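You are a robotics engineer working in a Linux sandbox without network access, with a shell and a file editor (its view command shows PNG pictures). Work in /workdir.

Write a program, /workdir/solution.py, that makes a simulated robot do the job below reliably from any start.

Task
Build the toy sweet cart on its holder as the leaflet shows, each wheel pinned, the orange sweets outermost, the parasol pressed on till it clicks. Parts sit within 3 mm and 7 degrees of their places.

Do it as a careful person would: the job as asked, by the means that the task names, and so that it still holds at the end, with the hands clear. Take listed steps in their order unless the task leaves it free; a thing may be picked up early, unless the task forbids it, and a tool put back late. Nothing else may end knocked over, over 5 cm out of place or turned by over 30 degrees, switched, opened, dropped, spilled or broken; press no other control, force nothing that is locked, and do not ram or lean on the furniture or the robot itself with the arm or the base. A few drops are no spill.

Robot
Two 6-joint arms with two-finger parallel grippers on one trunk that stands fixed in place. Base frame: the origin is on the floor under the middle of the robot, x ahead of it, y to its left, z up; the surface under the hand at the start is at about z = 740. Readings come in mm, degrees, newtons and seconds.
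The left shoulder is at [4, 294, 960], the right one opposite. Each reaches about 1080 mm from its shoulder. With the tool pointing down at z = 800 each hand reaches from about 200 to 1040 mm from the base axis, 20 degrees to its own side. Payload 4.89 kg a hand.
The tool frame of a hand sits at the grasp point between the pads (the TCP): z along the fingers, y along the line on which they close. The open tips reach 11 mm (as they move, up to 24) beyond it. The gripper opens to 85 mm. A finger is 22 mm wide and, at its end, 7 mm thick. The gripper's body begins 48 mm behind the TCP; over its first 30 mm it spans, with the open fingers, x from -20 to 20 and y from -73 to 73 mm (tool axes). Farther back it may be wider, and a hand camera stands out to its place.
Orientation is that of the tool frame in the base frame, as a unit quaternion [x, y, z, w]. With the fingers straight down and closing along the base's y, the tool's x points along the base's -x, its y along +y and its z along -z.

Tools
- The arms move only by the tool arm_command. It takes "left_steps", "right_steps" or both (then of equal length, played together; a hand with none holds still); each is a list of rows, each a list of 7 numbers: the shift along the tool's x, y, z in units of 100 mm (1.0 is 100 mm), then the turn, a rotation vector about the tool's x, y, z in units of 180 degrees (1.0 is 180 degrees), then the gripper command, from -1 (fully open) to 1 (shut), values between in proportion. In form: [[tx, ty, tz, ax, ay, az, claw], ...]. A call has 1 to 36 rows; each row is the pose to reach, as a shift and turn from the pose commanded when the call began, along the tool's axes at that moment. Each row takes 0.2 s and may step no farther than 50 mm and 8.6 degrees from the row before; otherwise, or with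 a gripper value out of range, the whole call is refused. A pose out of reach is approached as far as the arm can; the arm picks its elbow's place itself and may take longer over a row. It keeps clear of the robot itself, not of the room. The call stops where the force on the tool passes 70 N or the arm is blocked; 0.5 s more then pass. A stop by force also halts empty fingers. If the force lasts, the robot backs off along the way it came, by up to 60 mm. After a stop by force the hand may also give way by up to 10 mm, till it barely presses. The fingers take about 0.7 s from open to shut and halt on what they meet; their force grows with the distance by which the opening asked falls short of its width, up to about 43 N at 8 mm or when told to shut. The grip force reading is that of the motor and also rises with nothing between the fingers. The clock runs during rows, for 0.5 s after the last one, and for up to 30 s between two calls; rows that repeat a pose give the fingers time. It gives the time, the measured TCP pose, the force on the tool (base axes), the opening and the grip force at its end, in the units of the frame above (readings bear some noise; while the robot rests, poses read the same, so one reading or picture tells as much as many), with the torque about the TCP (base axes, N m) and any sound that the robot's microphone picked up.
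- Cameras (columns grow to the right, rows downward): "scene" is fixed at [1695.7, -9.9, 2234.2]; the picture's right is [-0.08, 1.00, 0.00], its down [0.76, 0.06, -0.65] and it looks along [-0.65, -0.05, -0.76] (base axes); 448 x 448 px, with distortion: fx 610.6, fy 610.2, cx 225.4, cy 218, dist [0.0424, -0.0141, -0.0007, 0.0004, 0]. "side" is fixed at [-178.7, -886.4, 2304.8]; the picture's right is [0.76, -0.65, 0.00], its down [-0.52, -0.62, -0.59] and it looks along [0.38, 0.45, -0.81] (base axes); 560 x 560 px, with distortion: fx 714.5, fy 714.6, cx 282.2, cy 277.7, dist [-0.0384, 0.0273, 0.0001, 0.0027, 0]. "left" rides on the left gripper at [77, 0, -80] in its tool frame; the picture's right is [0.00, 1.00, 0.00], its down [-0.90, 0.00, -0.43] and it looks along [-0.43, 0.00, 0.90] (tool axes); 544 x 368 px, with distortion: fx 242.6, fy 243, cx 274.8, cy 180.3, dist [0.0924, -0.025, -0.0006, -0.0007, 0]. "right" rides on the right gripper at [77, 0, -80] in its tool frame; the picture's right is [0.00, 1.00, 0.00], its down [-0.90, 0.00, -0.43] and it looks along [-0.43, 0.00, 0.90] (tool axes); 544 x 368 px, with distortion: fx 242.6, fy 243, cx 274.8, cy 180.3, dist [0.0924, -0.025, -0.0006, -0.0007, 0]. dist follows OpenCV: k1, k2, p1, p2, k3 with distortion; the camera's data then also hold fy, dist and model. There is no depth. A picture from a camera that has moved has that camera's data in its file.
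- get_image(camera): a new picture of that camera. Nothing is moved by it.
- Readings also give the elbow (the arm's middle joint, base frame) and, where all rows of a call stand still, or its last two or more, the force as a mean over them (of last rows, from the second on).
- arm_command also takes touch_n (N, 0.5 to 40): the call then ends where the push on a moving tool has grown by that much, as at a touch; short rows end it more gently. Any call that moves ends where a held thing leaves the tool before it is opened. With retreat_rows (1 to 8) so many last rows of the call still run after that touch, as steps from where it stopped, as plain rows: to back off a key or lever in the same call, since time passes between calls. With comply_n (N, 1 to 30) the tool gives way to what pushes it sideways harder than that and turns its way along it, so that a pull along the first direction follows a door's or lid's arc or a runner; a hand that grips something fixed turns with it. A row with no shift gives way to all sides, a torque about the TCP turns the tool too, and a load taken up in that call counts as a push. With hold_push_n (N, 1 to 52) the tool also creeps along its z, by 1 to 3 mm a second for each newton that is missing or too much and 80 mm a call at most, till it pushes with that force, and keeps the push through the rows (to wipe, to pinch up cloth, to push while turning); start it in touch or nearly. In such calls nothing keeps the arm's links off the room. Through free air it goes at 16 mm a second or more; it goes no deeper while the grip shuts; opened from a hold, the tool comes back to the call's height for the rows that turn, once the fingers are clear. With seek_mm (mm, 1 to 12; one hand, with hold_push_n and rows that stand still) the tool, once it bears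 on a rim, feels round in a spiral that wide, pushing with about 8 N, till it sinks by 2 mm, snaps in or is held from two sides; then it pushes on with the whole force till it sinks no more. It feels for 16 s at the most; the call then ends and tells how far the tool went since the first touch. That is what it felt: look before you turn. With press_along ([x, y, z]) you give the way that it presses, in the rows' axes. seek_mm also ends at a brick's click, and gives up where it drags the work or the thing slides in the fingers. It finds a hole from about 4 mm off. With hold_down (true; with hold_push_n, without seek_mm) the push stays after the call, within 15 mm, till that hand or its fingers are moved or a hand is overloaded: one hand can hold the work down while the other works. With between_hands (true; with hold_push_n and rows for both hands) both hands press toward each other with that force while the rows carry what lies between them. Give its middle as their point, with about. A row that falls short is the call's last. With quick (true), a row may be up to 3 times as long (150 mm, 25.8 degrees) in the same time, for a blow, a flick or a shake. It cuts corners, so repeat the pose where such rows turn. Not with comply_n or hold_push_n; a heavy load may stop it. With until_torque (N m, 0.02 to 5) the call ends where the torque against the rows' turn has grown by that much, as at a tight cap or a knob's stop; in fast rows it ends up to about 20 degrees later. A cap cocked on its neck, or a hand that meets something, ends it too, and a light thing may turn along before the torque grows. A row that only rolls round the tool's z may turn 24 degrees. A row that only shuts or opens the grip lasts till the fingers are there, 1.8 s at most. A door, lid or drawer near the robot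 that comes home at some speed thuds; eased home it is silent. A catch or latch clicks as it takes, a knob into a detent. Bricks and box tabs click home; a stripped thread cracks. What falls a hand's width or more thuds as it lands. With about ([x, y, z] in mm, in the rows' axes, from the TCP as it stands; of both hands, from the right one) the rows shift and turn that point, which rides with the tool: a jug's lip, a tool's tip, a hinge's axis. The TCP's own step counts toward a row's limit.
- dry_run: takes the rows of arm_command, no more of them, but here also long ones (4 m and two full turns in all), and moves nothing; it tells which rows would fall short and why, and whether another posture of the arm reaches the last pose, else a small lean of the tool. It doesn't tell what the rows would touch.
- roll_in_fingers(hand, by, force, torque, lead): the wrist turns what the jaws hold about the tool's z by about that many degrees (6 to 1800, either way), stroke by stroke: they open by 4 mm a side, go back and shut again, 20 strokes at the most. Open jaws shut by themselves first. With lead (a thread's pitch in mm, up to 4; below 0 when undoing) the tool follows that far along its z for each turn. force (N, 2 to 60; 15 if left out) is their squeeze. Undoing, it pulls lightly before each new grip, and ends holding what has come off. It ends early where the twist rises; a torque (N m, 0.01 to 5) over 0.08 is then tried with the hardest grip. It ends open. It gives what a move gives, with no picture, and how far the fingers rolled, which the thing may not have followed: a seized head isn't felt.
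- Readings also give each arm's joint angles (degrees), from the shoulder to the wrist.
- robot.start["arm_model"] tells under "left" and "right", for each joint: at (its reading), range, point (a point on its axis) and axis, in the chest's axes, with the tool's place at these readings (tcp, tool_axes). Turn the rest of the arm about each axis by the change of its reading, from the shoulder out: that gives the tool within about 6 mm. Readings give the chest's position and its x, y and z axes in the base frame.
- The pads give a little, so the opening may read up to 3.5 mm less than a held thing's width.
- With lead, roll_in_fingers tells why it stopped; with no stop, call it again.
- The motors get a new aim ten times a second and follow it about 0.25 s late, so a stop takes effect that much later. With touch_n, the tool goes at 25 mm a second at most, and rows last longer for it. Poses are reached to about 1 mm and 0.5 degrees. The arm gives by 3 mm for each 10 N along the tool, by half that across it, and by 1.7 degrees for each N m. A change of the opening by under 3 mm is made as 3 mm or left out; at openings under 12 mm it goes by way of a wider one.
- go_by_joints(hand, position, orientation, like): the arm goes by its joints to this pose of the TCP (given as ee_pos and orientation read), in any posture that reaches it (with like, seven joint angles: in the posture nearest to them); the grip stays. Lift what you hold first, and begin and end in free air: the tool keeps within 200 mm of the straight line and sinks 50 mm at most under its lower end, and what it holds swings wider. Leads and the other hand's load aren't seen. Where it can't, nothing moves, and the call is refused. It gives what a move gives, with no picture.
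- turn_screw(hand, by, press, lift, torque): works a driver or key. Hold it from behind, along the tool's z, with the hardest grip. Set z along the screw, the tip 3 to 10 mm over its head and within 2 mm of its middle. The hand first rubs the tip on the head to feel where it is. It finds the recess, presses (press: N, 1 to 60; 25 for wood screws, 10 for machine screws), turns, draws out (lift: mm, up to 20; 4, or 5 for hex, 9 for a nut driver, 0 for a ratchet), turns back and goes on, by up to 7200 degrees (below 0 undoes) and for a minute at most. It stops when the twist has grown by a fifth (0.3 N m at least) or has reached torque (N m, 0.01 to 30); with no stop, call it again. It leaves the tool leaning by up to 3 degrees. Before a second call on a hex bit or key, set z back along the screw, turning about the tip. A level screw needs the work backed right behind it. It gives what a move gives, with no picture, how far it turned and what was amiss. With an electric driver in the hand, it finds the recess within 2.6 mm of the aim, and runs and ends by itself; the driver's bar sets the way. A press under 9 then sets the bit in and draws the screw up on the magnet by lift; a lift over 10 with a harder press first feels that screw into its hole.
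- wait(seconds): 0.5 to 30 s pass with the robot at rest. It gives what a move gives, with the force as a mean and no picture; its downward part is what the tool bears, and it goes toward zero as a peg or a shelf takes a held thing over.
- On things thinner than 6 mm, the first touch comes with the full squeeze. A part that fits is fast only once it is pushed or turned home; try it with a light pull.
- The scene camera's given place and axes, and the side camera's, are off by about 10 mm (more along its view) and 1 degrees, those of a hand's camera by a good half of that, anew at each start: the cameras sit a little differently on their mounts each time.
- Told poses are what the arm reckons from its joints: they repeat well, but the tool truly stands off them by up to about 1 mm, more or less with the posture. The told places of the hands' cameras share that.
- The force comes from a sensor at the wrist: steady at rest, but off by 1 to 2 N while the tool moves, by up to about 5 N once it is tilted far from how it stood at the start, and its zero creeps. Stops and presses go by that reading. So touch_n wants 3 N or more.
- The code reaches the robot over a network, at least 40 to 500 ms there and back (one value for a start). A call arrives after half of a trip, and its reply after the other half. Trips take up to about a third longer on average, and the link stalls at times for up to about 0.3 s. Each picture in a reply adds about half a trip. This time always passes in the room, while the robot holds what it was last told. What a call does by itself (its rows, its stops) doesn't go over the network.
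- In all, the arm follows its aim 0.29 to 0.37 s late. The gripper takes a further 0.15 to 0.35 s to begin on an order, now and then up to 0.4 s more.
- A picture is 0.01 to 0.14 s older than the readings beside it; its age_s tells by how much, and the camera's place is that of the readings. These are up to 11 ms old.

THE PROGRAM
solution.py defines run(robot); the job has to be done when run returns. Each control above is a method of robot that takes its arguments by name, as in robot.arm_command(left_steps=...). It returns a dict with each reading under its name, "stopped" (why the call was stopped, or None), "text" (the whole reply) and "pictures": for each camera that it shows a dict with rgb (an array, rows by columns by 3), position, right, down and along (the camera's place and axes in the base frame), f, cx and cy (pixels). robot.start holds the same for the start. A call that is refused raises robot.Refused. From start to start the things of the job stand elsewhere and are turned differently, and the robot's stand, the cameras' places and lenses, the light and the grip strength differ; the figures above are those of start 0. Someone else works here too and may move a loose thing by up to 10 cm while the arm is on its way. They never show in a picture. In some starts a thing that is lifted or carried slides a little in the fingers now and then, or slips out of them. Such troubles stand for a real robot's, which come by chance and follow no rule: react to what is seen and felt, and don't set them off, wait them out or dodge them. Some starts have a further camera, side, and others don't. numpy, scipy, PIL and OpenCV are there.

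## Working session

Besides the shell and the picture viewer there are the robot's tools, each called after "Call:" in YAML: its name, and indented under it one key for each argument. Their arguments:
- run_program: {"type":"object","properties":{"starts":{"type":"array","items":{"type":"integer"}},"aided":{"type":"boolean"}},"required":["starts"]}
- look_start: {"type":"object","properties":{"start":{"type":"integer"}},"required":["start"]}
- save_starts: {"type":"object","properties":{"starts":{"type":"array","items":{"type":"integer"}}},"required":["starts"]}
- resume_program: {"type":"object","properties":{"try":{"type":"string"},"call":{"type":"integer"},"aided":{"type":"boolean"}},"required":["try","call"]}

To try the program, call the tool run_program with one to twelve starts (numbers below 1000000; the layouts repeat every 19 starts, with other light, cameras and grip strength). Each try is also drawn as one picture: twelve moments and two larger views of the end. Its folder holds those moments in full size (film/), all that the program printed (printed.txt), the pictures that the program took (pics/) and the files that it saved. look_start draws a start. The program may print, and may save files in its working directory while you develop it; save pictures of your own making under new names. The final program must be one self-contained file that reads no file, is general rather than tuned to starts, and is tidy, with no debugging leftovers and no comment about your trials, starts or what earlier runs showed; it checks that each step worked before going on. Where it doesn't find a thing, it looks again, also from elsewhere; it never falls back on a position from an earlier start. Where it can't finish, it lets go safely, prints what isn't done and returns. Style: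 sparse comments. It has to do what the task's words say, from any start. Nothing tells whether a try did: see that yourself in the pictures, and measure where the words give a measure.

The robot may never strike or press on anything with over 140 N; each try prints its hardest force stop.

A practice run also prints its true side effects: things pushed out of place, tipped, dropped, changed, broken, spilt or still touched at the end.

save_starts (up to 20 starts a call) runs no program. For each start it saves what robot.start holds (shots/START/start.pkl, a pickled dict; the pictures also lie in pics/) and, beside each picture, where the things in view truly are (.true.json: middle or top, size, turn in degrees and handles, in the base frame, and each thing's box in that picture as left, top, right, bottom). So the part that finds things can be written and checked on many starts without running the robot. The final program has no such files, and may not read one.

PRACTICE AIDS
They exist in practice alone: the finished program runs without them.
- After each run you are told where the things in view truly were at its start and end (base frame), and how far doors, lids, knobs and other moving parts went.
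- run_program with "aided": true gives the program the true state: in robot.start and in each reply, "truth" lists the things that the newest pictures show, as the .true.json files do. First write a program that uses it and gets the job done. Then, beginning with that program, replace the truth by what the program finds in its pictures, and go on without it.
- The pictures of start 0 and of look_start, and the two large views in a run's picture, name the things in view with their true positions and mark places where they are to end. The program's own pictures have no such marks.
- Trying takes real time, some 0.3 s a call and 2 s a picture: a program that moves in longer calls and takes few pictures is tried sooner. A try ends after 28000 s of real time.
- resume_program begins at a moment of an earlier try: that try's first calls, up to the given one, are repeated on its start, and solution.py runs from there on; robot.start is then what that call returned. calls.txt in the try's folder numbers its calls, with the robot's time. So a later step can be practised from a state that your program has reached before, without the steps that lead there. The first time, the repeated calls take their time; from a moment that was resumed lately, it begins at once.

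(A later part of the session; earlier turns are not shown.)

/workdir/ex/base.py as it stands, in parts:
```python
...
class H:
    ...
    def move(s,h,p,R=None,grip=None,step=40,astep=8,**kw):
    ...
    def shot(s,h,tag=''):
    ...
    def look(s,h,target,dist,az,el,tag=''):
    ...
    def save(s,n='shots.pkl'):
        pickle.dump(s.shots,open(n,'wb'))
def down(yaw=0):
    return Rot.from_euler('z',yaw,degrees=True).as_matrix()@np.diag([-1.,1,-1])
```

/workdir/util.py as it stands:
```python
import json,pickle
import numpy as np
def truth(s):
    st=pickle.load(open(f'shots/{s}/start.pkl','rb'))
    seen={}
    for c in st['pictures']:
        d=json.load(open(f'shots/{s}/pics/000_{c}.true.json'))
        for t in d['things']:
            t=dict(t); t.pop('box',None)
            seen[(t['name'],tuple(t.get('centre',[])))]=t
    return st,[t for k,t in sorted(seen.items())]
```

```bash
cd /workdir; ls runs/003_start0 runs/003_start0/pics | head -40; head -c 5000 runs/003_start0/printed.txt; head -8 runs/003_start0/calls.txt; cat > mont.py <<'E'
import sys,pickle
from PIL import Image, ImageDraw
def mont(ims,cols,scale,out,labels=None):
    w,h=ims[0].size; w=int(w*scale);h=int(h*scale)
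    W=Image.new('RGB',(w*cols,h*((len(ims)+cols-1)//cols)))
    for i,im in enumerate(ims):
        im=im.resize((w,h),Image.BICUBIC)
        ImageDraw.Draw(im).text((5,5),str(labels[i] if labels else i),fill=(255,255,0),font_size=20)
        W.paste(im,((i%cols)*w,(i//cols)*h))
    W.save(out)
if __name__=='__main__':
    S=pickle.load(open(sys.argv[1],'rb')); idx=eval(sys.argv[2]); idx=list(idx)
    mont([Image.fromarray(S[i]['rgb']) for i in idx],int(sys.argv[3]),float(sys.argv[4]),sys.argv[5] if len(sys.argv)>5 else 'v/a.png',idx)
E
python3 mont.py runs/003_start0/shots.pkl "[1,2,3,5]" 2 1.7
```

```text
runs/003_start0:
calls.txt
film
film.png
pics
printed.txt
shots.pkl
solution.py

runs/003_start0/pics:
000_left.json
000_left.png
000_right.json
000_right.png
000_scene.json
000_scene.png
000_side.json
000_side.png
002_left.json
002_left.png
004_left.json
004_left.png
007_left.json
007_left.png
009_left.json
009_left.png
011_left.json
011_left.png
014_left.json
014_left.png
016_left.json
016_left.png
020_left.json
020_left.png
022_left.json
022_left.png
025_left.json
025_left.png
027_left.json
027_left.png
['Refused', 'start']
left move [ 558   50 1050] err [ 0.3 -0.5 -0.2] [0. 0. 0.] stop None pics [] t 0.99 clock 1.2 J [24.2, 16.6, 0.0, 84.5, 101.1, 90.0, 24.2]
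clock: 1.2
left_ee_pos: [558.3, 49.5, 1049.8]
left_orientation: [0.0, 1.0, 0.0, 0.0]
left_contact_force: [-0.2, 0.0, 0.3]
left_ft_torque: [0.0, 0.01, -0.01]
left_opening: 85.0
left_finger_force: 0.0
left_joint angles: [24.2, 16.6, 0.0, 84.5, 101.1, 90.0, 24.2]
left_elbow: [167.9, 363.9, 1366.9]
right_ee_pos: [588.0, -455.7, 1115.6]
right_orientation: [0.0, 1.0, 0.0, 0.0]
right_contact_force: [0.1, 0.1, 0.1]
right_ft_torque: [-0.02, 0.01, 0.0]
right_opening: 85.0
right_finger_force: 0.1
right_joint angles: [-18.6, 2.8, 0.0, 91.2, 94.0, 90.0, -18.5]
right_elbow: [81.9, -420.1, 1383.8]
left joints allow a turn about the tool's z of: [200.0, -150.0]
chest position: [-0.0, 0.2, 960.0]
chest axes: [[1.0, 0.0, 0.0], [0.0, 1.0, 0.0], [0.0, 0.0, 1.0]]
dict_keys(['stopped', 'text', 'clock', 'left_ee_pos', 'left_orientation', 'left_contact_force', 'left_ft_torque', 'left_opening', 'left_finger_force', 'left_joint angles', 'left_elbow', 'right_ee_pos', 'right_orientation', 'right_contact_force', 'right_ft_torque', 'right_opening', 'right_finger_force', 'right_joint angles', 'right_elbow', "left joints allow a turn about the tool's z of", 'chest position', 'chest axes', 'truth', 'pictures'])
shot 0 a 1.29 ['stopped', 'text', 'taken', 'truth']
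left move [781.9  60.  984.5] err [-0.36  0.8   0.28] [-0.07 -0.09 -0.15] stop None pics [] t 2.04 clock 3.7 J [20.8, 34.6, 0.0, 86.0, 158.3, 102.9, 16.2]
shot 1 leaflet 1.3 ['stopped', 'text', 'taken', 'truth']
left move [781.9 -20.  984.5] err [ 0.04 -0.7  -0.12] [0.03 0.02 0.25] stop None pics [] t 1.44 clock 5.6 J [27.1, 40.2, 0.0, 75.9, 152.3, 107.0, 21.8]
shot 2 leaflet 1.34 ['stopped', 'text', 'taken', 'truth']
left move [ 781.9 -100.   984.5] err [-0.26  0.2  -0.42] [-0.03  0.13 -0.25] stop None pics [] t 1.22 clock 7.3 J [32.4, 46.6, 0.0, 64.1, 145.5, 109.7, 26.0]
shot 3 leaflet 0.92 ['stopped', 'text', 'taken', 'truth']
left move [783.9  60.  953.4] err [-0.32  0.4   0.4 ] [ 0.   -0.17  0.  ] stop None pics [] t 1.77 clock 9.7 J [18.3, 39.8, 0.0, 68.4, 122.3, 94.5, 17.7]
shot 4 leaflet2 1.03 ['stopped', 'text', 'taken', 'truth']
left move [783.9 -20.  953.4] err [ 0.58 -0.8  -0.2 ] [ 0.11 -0.05  0.01] stop None pics [] t 1.42 clock 11.6 J [23.9, 46.2, 0.0, 57.1, 116.6, 96.0, 23.2]
shot 5 leaflet2 1.25 ['stopped', 'text', 'taken', 'truth']
left move [ 783.9 -100.   953.4] err [-0.62  0.5  -0.1 ] [ 0.11 -0.05  0.01] stop None pics [] t 1.27 clock 13.4 J [29.0, 54.1, 0.0, 42.3, 109.2, 97.1, 28.2]
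shot 6 leaflet2 0.87 ['stopped', 'text', 'taken', 'truth']
left move [ 600    0 1050] err [ 1.  -0.6  1. ] [-0.23  0.34  0.11] stop None pics [] t 1.78 clock 15.9 J [26.5, 25.6, 0.0, 71.7, 97.1, 89.7, 26.5]
left move [620.8 -60.  945.8] err [-0.05  0.7  -0.92] [ 0.   -0.15  0.  ] stop None pics [] t 1.42 clock 17.8 J [26.6, 48.5, 0.0, 47.1, 74.6, 79.8, 24.7]
shot 7 cart 1.3 ['stopped', 'text', 'taken', 'truth']
left move [611.7 -38.3 945.8] err [ 0.15 -0.15  0.68] [ 0.11  0.17 -0.24] stop None pics [] t 1.91 clock 20.3 J [21.7, 35.9, 0.0, 71.6, 97.5, 68.6, 64.5]
shot 8 cart 0.99 ['stopped', 'text', 'taken', 'truth']
left move [590.  -29.2 945.8] err [ 0.6  -0.45  0.08] [-0.05  0.16 -0.03] stop None pics [] t 1.72 clock 22.8 J [21.5, 25.4, 0.0, 93.8, 128.2, 68.2, 113.2]
shot 9 cart 1.25 ['stopped', 'text', 'taken', 'truth']
left move [568.3 -38.3 945.8] err [-0.45 -0.25 -0.32] [ 0.14 -0.31  0.38] stop None pics [] t 1.83 clock 25.3 J [28.5, 22.0, 0.0, 103.2, 148.0, 83.8, 165.1]
shot 10 cart 0.99 ['stopped', 'text', 'taken', 'truth']
left move [ 600    0 1050] err [-0.3  1.2 -0.1] [-0.11  0.34 -0.11] stop None pics [] t 4.15 clock 30.3 J [26.4, 25.3, 0.0, 72.2, 97.4, 89.8, 26.3]
left move [611.7 -81.7 945.8] err [ 0.75 -0.95 -0.02] [-0.07 -0.21 -0.03] stop None pics [] t 2.56 clock 32.7 J [33.5, 54.8, 0.0, 34.8, 66.8, 94.6, -10.6]
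shot 11 cart 0.97 ['stopped', 'text', 'taken', 'truth']
left move [590.  -90.8 945.8] err [0.4  0.45 0.08] [ 0.05  0.03 -0.16] stop None pics [] t 1.99 clock 35.2 J [39.3, 46.9, 0.0, 51.3, 82.8, 107.9, -48.4]
shot 12 cart 0.99 ['stopped', 'text', 'taken', 'truth']
left move [590.   -6.8 938.1] err [-0.1  -0.03 -0.38] [-0.17 -0.23  0.11] stop None pics [] t 1.92 clock 37.5 J [22.6, 25.4, 0.0, 92.3, 123.6, 76.5, -66.7]
shot 13 cart 1.07 ['stopped', 'text', 'taken', 'truth']
left move [590.   -2.6 903.1] err [-0.6  -0.4   0.03] [0.31 0.1  0.06] stop None pics [] t 1.24 clock 39.2 J [17.3, 26.5, 0.0, 101.7, 137.5, 62.2, -70.4]
shot 14 cart 1.09 ['stopped', 'text', 'taken', 'truth']
left move [549.3 -11.5 933. ] err [0.2  0.8  0.51] [-0.15 -0.21  0.06] stop None pics [] t 1.88 clock 41.9 J [26.6, 19.7, 0.0, 106.3, 144.2, 82.4, -22.2]
shot 15 cart 1.36 ['stopped', 'text', 'taken', 'truth']
left move [526.7 -60.  933. ] err [-0.19 -0.2  -0.09] [0.23 0.2  0.04] stop None pics [] t 2.05 clock 44.6 J [38.7, 24.1 1.2 s arm_command
2 1.4 s get_image
3 3.7 s arm_command
4 3.9 s get_image
5 5.6 s arm_command
6 5.8 s get_image
7 7.3 s arm_command
8 7.5 s get_image
```

View /workdir/v/a.png

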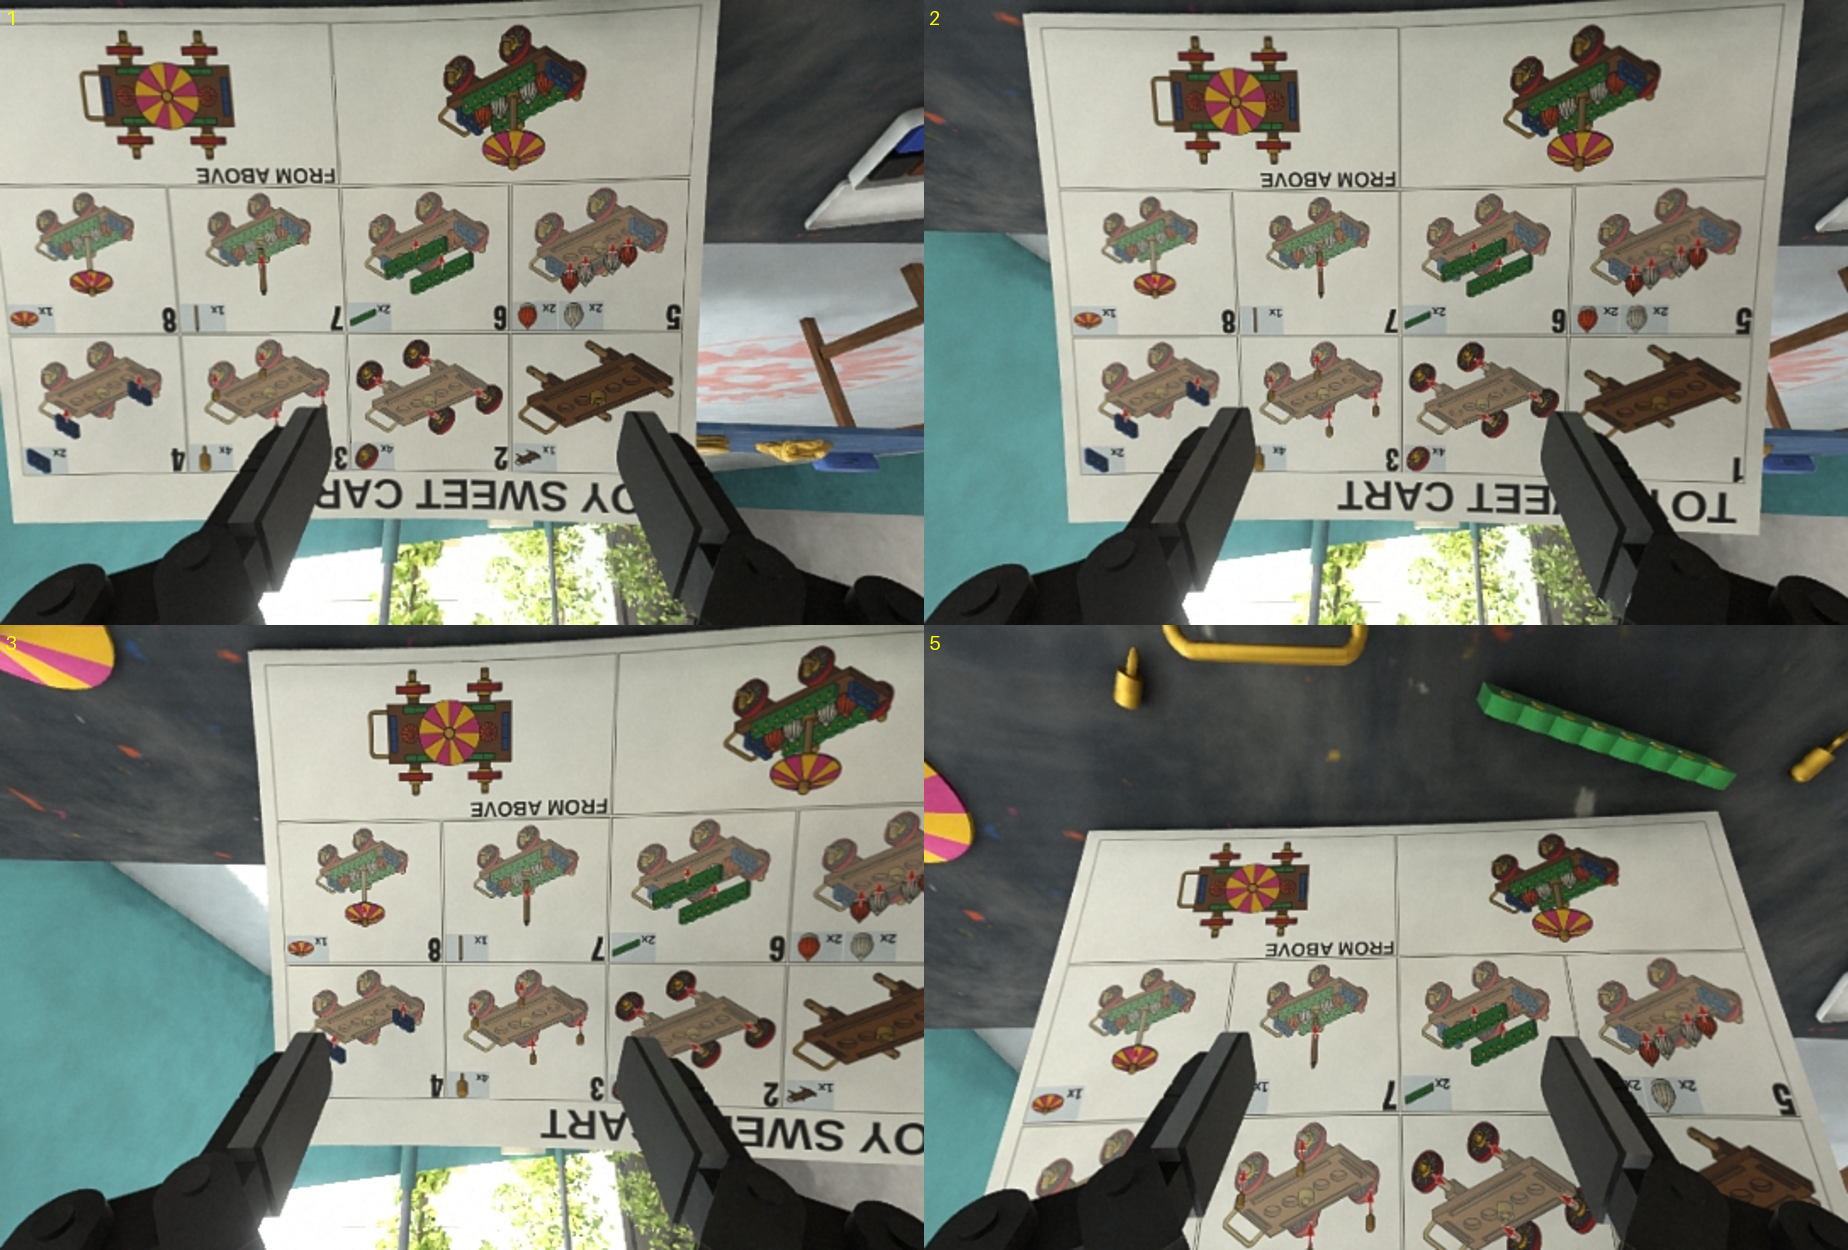

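```bash
cd /workdir; python3 mont.py runs/003_start0/shots.pkl "[7,9,13,14]" 2 1.7 v/a.png;  python3 mont.py runs/003_start0/shots.pkl "[16,20,21,22,23,24]" 2 1.6 v/b.png
```

```text
(no output)
```

View /workdir/v/a.png

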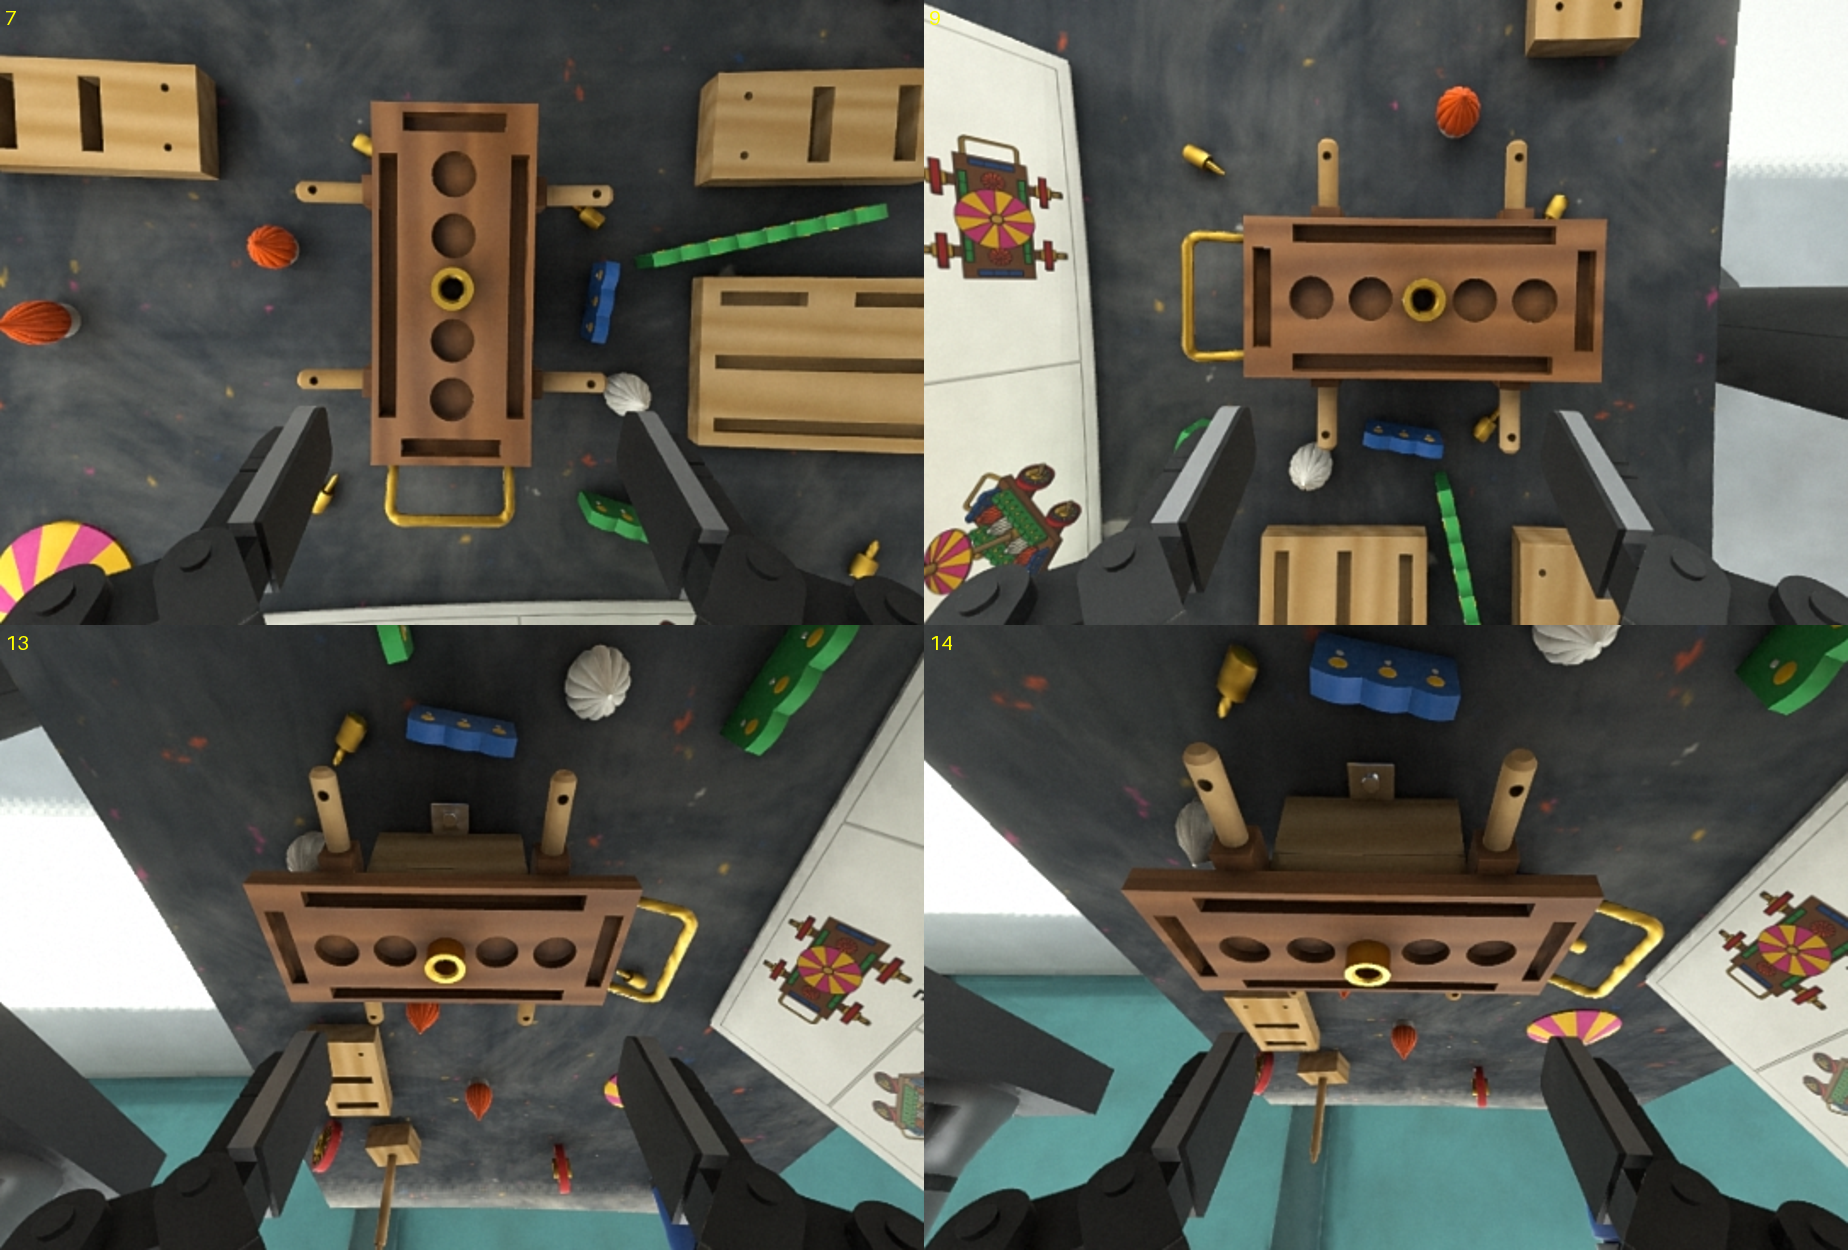

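View /workdir/v/b.png

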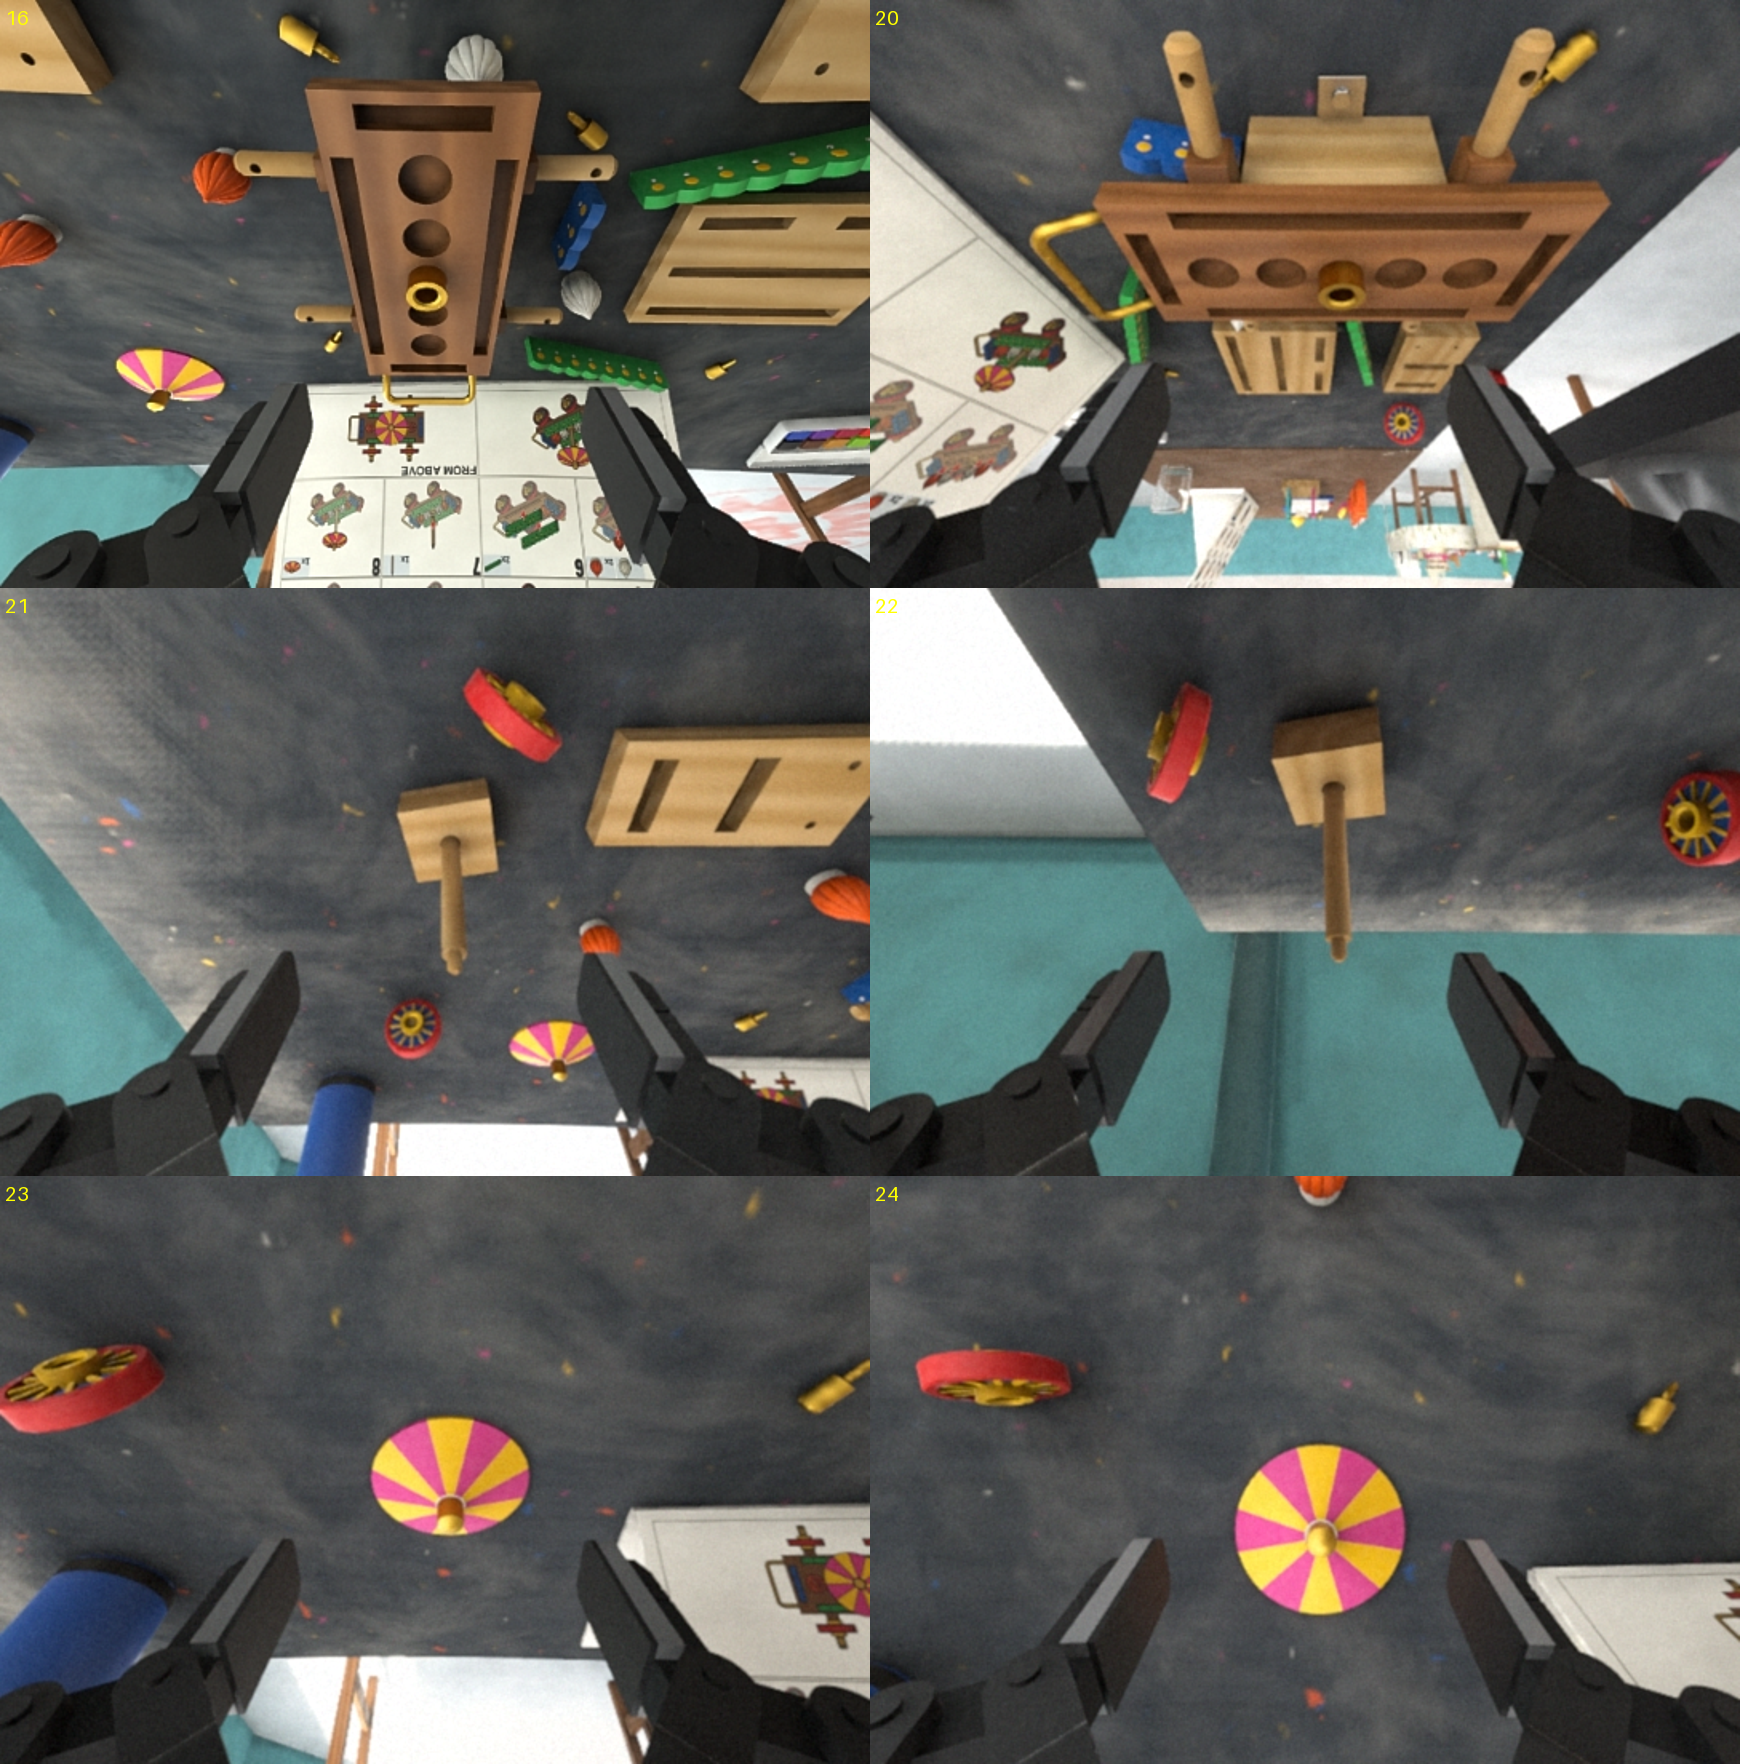

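```bash
cd /workdir; python3 - <<'E'
from util import *
from scipy.spatial.transform import Rotation as Rot
np.set_printoptions(suppress=True,precision=3,linewidth=200)
for s in range(0,19,2):
    st,T=truth(s)
    for h in('left','right'):
        p=st['pictures'][h]
        R=Rot.from_quat(st[h+'_orientation']).as_matrix()
        Rc=np.c_[p['right'],p['down'],p['along']]
        print(s,h,R.T@(p['position']-st[h+'_ee_pos']),(R.T@Rc)[:,2],p['f'],p.get('fy'),p['cx'],p['cy'],p.get('dist'),p['rgb'].shape)
print(set((t['name'],tuple(t['size'])) for s in range(19) for t in truth(s)[1]))
E
```

```text
0 left [ 76.8  -0.5 -80. ] [-0.43  -0.001  0.903] 242.6 243.0 274.8 180.3 [ 0.092 -0.025 -0.001 -0.001  0.   ] (368, 544, 3)
0 right [ 76.6   0.  -79.6] [-0.43  -0.001  0.903] 242.6 243.0 274.8 180.3 [ 0.092 -0.025 -0.001 -0.001  0.   ] (368, 544, 3)
2 left [ 76.7  -0.9 -79.9] [-0.43  -0.001  0.903] 242.6 243.0 274.8 180.3 [ 0.092 -0.025 -0.001 -0.001  0.   ] (368, 544, 3)
2 right [ 76.701  -0.187 -79.901] [-0.431 -0.001  0.902] 242.6 243.0 274.8 180.3 [ 0.092 -0.025 -0.001 -0.001  0.   ] (368, 544, 3)
4 left [ 76.6     0.093 -79.9  ] [-0.431  0.001  0.902] 242.6 243.0 274.8 180.3 [ 0.092 -0.025 -0.001 -0.001  0.   ] (368, 544, 3)
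4 right [ 77.04    0.5   -80.054] [-0.43  -0.001  0.903] 242.6 243.0 274.8 180.3 [ 0.092 -0.025 -0.001 -0.001  0.   ] (368, 544, 3)
6 left [ 76.2  -0.1 -80.2] [-0.43  -0.     0.903] 242.6 243.0 274.8 180.3 [ 0.092 -0.025 -0.001 -0.001  0.   ] (368, 544, 3)
6 right [ 76.541   0.347 -79.953] [-0.43   0.001  0.903] 242.6 243.0 274.8 180.3 [ 0.092 -0.025 -0.001 -0.001  0.   ] (368, 544, 3)
8 left [ 76.86   -0.4   -79.946] [-0.431 -0.     0.902] 242.6 243.0 274.8 180.3 [ 0.092 -0.025 -0.001 -0.001  0.   ] (368, 544, 3)
8 right [ 76.34   -0.293 -79.953] [-0.43  -0.     0.903] 242.6 243.0 274.8 180.3 [ 0.092 -0.025 -0.001 -0.001  0.   ] (368, 544, 3)
10 left [ 77.3  -0.2 -80. ] [-0.432  0.001  0.902] 242.6 243.0 274.8 180.3 [ 0.092 -0.025 -0.001 -0.001  0.   ] (368, 544, 3)
10 right [ 76.761  -0.447 -79.847] [-0.432  0.002  0.902] 242.6 243.0 274.8 180.3 [ 0.092 -0.025 -0.001 -0.001  0.   ] (368, 544, 3)
12 left [ 76.8  -0.4 -79.9] [-0.43   0.001  0.903] 242.6 243.0 274.8 180.3 [ 0.092 -0.025 -0.001 -0.001  0.   ] (368, 544, 3)
12 right [ 76.8   0.2 -80. ] [-0.43   0.001  0.903] 242.6 243.0 274.8 180.3 [ 0.092 -0.025 -0.001 -0.001  0.   ] (368, 544, 3)
14 left [ 76.4     0.253 -80.   ] [-0.43  -0.001  0.903] 242.6 243.0 274.8 180.3 [ 0.092 -0.025 -0.001 -0.001  0.   ] (368, 544, 3)
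14 right [ 76.799   0.554 -80.1  ] [-0.43   0.     0.903] 242.6 243.0 274.8 180.3 [ 0.092 -0.025 -0.001 -0.001  0.   ] (368, 544, 3)
16 left [ 77.641  -0.304 -79.855] [-0.429 -0.     0.903] 242.6 243.0 274.8 180.3 [ 0.092 -0.025 -0.001 -0.001  0.   ] (368, 544, 3)
16 right [ 77.1  -0.6 -79.9] [-0.429 -0.001  0.903] 242.6 243.0 274.8 180.3 [ 0.092 -0.025 -0.001 -0.001  0.   ] (368, 544, 3)
18 left [ 77.44   -0.16  -79.955] [-0.432  0.002  0.902] 242.6 243.0 274.8 180.3 [ 0.092 -0.025 -0.001 -0.001  0.   ] (368, 544, 3)
18 right [ 77.24   -0.314 -79.854] [-0.431  0.001  0.902] 242.6 243.0 274.8 180.3 [ 0.092 -0.025 -0.001 -0.001  0.   ] (368, 544, 3)
{('long cart board', (148.0, 9.0, 32.0)), ('cart wheel', (22.0, 56.0, 56.0)), ('orange plaster sweet', (30.0, 30.0, 43.0)), ('brass linchpin', (12.0, 12.0, 32.0)), ('short cart board', (56.0, 9.0, 32.0)), ('white plaster sweet', (30.0, 30.0, 43.0))}
```

```bash
cd /workdir; cat ex/base.py > solution.py; cat >> solution.py <<'E'
def run(robot):
    h=H(robot)
    def cam(target,dist,az,el,hand='right'):
        return h.look(hand,target,dist,az,el,'grip')
    h.move('left',[520,60,1050],down(0))
    for yaw in (90,0):
        h.move('left',[520,60,1050],down(yaw),grip=-1)
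        cam([520,60,1130],330,90,15)
        for g in ((-1,-0.3,0.3,0.7,1.0) if yaw==90 else (-1,1)):
            h.grip['left']=g
            h.last=robot.arm_command(left_steps=[[0,0,0,0,0,0,g]]*2)
            print('grip',g,h.last['left_opening'],h.last['left_finger_force'])
            if g==-1:
                h.shot('right','gripfar'); h.shots[-1]['other']=(h.last['left_ee_pos'],h.last['left_orientation'],h.last['left_opening'])
                cam([520,60,1070],190,90,10)
            h.shot('right','g%.1f'%g); h.shots[-1]['other']=(h.last['left_ee_pos'],h.last['left_orientation'],h.last['left_opening'])
            if yaw==90: h.shot('left','g%.1f'%g); h.shots[-1]['opening']=h.last['left_opening']
        cam([520,60,1130],330,90,15)
    h.move('left',[500,300,1050],down(0),grip=-1)
    h.move('right',[550,-300,1050],down(0))
    for az,el in ((0,40),(-60,60),(-120,45)):
        h.look('right',[718,-514,768],150,az,el,'wheel')
    h.move('right',[600,-300,1000],down(0))
    for az,el,d in ((-90,35,170),(-45,35,170),(0,35,190)):
        h.look('right',[760,-360,770],d,az,el,'parasol')
    h.move('right',[600,-300,1000],down(0))
    for az,el in ((0,35),(-90,35),(-90,80)):
        h.look('right',[603,-354,761],150,az,el,'sweet')
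    h.move('right',[600,-300,1000],down(0))
    for az,el in ((60,80),(60,45),(130,60)):
        h.look('right',[729,-166,746],150,az,el,'pin')
    h.move('right',[550,-300,1050],down(0))
    h.look('left',[752,97,756],150,-16,40,'long')
    h.look('left',[752,97,756],150,-16,80,'long')
    h.look('left',[650,54,761],150,-90,50,'white')
    h.move('left',[500,300,1050],down(0),grip=-1)
    h.look('left',[600,180,760],300,0,85,'racks')
    h.look('left',[600,180,760],300,-90,55,'racks')
    h.look('left',[850,180,800],300,-50,45,'leaflet')
    h.save()
E
```

```text
(no output)
```

Call:
run_program:
  starts: [0]

```text
start 0: the program ran to its end; ended at 114 s after 79 calls; force stops 0; side effects: none; picture: runs/004_start0/film.png
truly, at the start (base frame, mm): cart wheel middle [452.0, 360.0, 768.0], turned 121.0 degrees; brass linchpin middle [767.0, 228.0, 746.0], turned 65.0 degrees; cart wheel middle [368.0, 234.0, 768.0], turned 7.0 degrees; brass linchpin middle [518.0, 24.0, 746.0], turned 143.0 degrees; cart wheel middle [718.0, -514.0, 768.0], turned 9.0 degrees; brass linchpin middle [476.0, -131.0, 746.0], turned -30.0 degrees; cart wheel middle [415.0, -452.0, 768.0], turned 146.0 degrees; brass linchpin middle [729.0, -166.0, 746.0], turned 59.0 degrees; long cart board middle [752.0, 97.0, 756.0], turned -106.0 degrees; long cart board middle [538.0, 137.0, 756.0], turned -77.0 degrees; short cart board middle [583.0, 33.0, 756.0], turned 171.0 degrees; short cart board middle [658.0, -94.0, 756.0], turned 170.0 degrees; orange plaster sweet middle [548.0, -200.0, 761.0], turned -9.0 degrees; white plaster sweet middle [484.0, -46.0, 761.0], turned -168.0 degrees; white plaster sweet middle [650.0, 54.0, 761.0], turned 141.0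 degrees; orange plaster sweet middle [603.0, -354.0, 761.0], turned 5.0 degrees
truly, at the end (base frame, mm): cart wheel middle [452.0, 360.0, 768.0], turned 121.0 degrees; brass linchpin middle [767.0, 228.0, 746.0], turned 65.0 degrees; cart wheel middle [368.0, 234.0, 768.0], turned 7.0 degrees; brass linchpin middle [518.0, 24.0, 746.0], turned 143.0 degrees; cart wheel middle [718.0, -514.0, 768.0], turned 9.0 degrees; brass linchpin middle [476.0, -131.0, 746.0], turned -30.0 degrees; cart wheel middle [415.0, -452.0, 768.0], turned 146.0 degrees; brass linchpin middle [729.0, -166.0, 746.0], turned 59.0 degrees; long cart board middle [752.0, 97.0, 756.0], turned -106.0 degrees; long cart board middle [538.0, 137.0, 756.0], turned -77.0 degrees; short cart board middle [583.0, 33.0, 756.0], turned 171.0 degrees; short cart board middle [658.0, -94.0, 756.0], turned 170.0 degrees; orange plaster sweet middle [548.0, -200.0, 761.0], turned -9.0 degrees; white plaster sweet middle [484.0, -46.0, 761.0], turned -168.0 degrees; white plaster sweet middle [650.0, 54.0, 761.0], turned 141.0 degrees; orange plaster sweet middle [603.0, -354.0, 761.0], turned 5.0 degrees
'text', 'taken']
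right move [ 603.  -380.8  811.1] err [ 0.   -0.16 -0.59] [-0.02  0.17 -0.06] stop None pics [] t 1.77 clock 76.3 J [-16.9, 23.8, 0.0, 115.3, 134.4, 75.3, 72.6]
shot 28 sweet 1.4 ['stopped', 'text', 'taken']
right move [ 600 -300 1000] err [0.3 0.2 0.3] [-0.11 -0.11  0.34] stop None pics [] t 2.84 clock 80.0 J [-1.4, 9.4, 0.0, 101.0, 110.6, 90.1, -1.7]
right move [ 742.4 -142.8  796.1] err [ 0.18 -1.84  0.71] [0.41 0.6  0.38] stop None pics [] t 2.22 clock 82.7 J [14.9, 51.0, 0.0, 65.9, 105.5, 100.4, -44.5]
shot 29 pin 1.29 ['stopped', 'text', 'taken']
right move [ 725.6 -171.8  802.4] err [-0.53  1.64 -1.02] [-0.42 -0.45 -0.63] stop None pics [] t 1.7 clock 85.0 J [4.4, 38.6, 0.0, 97.7, 148.2, 74.6, -53.5]
shot 30 pin 0.95 ['stopped', 'text', 'taken']
right move [ 723.8 -159.8  802.2] err [ 0.2  -0.19  0.06] [-0.02 -0.1  -0.21] stop None pics [] t 2.16 clock 88.1 J [9.2, 42.4, 0.0, 82.9, 123.0, 86.1, -120.7]
shot 31 pin 1.3 ['stopped', 'text', 'taken']
right move [ 550 -300 1050] err [ 0.6 -0.6  0. ] [ 0.11 -0.11  0.23] stop None pics [] t 3.72 clock 92.8 J [-1.8, 0.7, 0.0, 103.0, 103.9, 89.9, -2.0]
left move [740.8 100.2 811.6] err [-0.71 -0.81  0.28] [-0.09  0.18 -0.26] stop None pics [] t 2.75 clock 95.9 J [14.8, 41.5, 0.0, 95.7, 161.6, 89.3, -1.3]
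shot 32 long 1.36 ['stopped', 'text', 'taken']
left move [777.8  89.6 806.1] err [ 0.7  -0.2   0.51] [-0.07 -0.14  0.23] stop None pics [] t 1.86 clock 98.2 J [15.0, 60.3, 0.0, 45.1, 90.1, 90.1, -0.8]
shot 33 long 0.95 ['stopped', 'text', 'taken']
left move [650.   55.8 817.8] err [ 0.    0.7  -0.09] [ 0.08  0.15 -0.1 ] stop None pics [] t 2.51 clock 101.5 J [15.5, 36.6, 0.0, 94.2, 134.6, 76.0, -74.1]
shot 34 white 1.43 ['stopped', 'text', 'taken']
left move [ 500  300 1050] err [-1.6 -0.3 -0.6] [-0.34 -0.11  0.11] stop None pics [] t 3.11 clock 105.2 J [-2.0, -6.4, 0.0, 109.9, 103.5, 89.7, -1.8]
left move [618. 180. 957.] err [-0.03 -0.1  -0.49] [ 0.25 -0.31  0.07] stop None pics [] t 1.8 clock 107.3 J [9.3, 28.6, 0.0, 78.5, 87.1, 87.0, 8.8]
shot 35 racks 1.45 ['stopped', 'text', 'taken']
left move [600.  262.9 939.6] err [0.6  0.22 0.19] [ 0.12  0.15 -0.09] stop None pics [] t 2.87 clock 111.0 J [-1.8, 13.2, 0.0, 106.5, 119.2, 80.6, -92.0]
shot 36 racks 1.02 ['stopped', 'text', 'taken']
left move [777.5 266.4 962.5] err [-0.09 -0.22 -1.09] [ 0.11  0.29 -0.09] stop None pics [] t 1.7 clock 113.5 J [-3.6, 28.8, 0.0, 85.6, 126.0, 74.4, -52.1]
shot 37 leaflet 1.31 ['stopped', 'text', 'taken']
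```

```bash
cd /workdir; grep -E "^grip" runs/004_start0/printed.txt; python3 mont.py runs/004_start0/shots.pkl "[1,3,7,11,14,17]" 2 1.6 v/a.png;  python3 mont.py runs/004_start0/shots.pkl "[20,22,23,26,29,32]" 2 1.6 v/b.png
```

```text
grip -1 85.0 0.2
grip -0.3 55.4 0.0
grip 0.3 29.2 0.0
grip 0.7 12.5 0.0
grip 1.0 0.0 31.1
grip -1 85.0 0.1
grip 1 0.0 24.1
```

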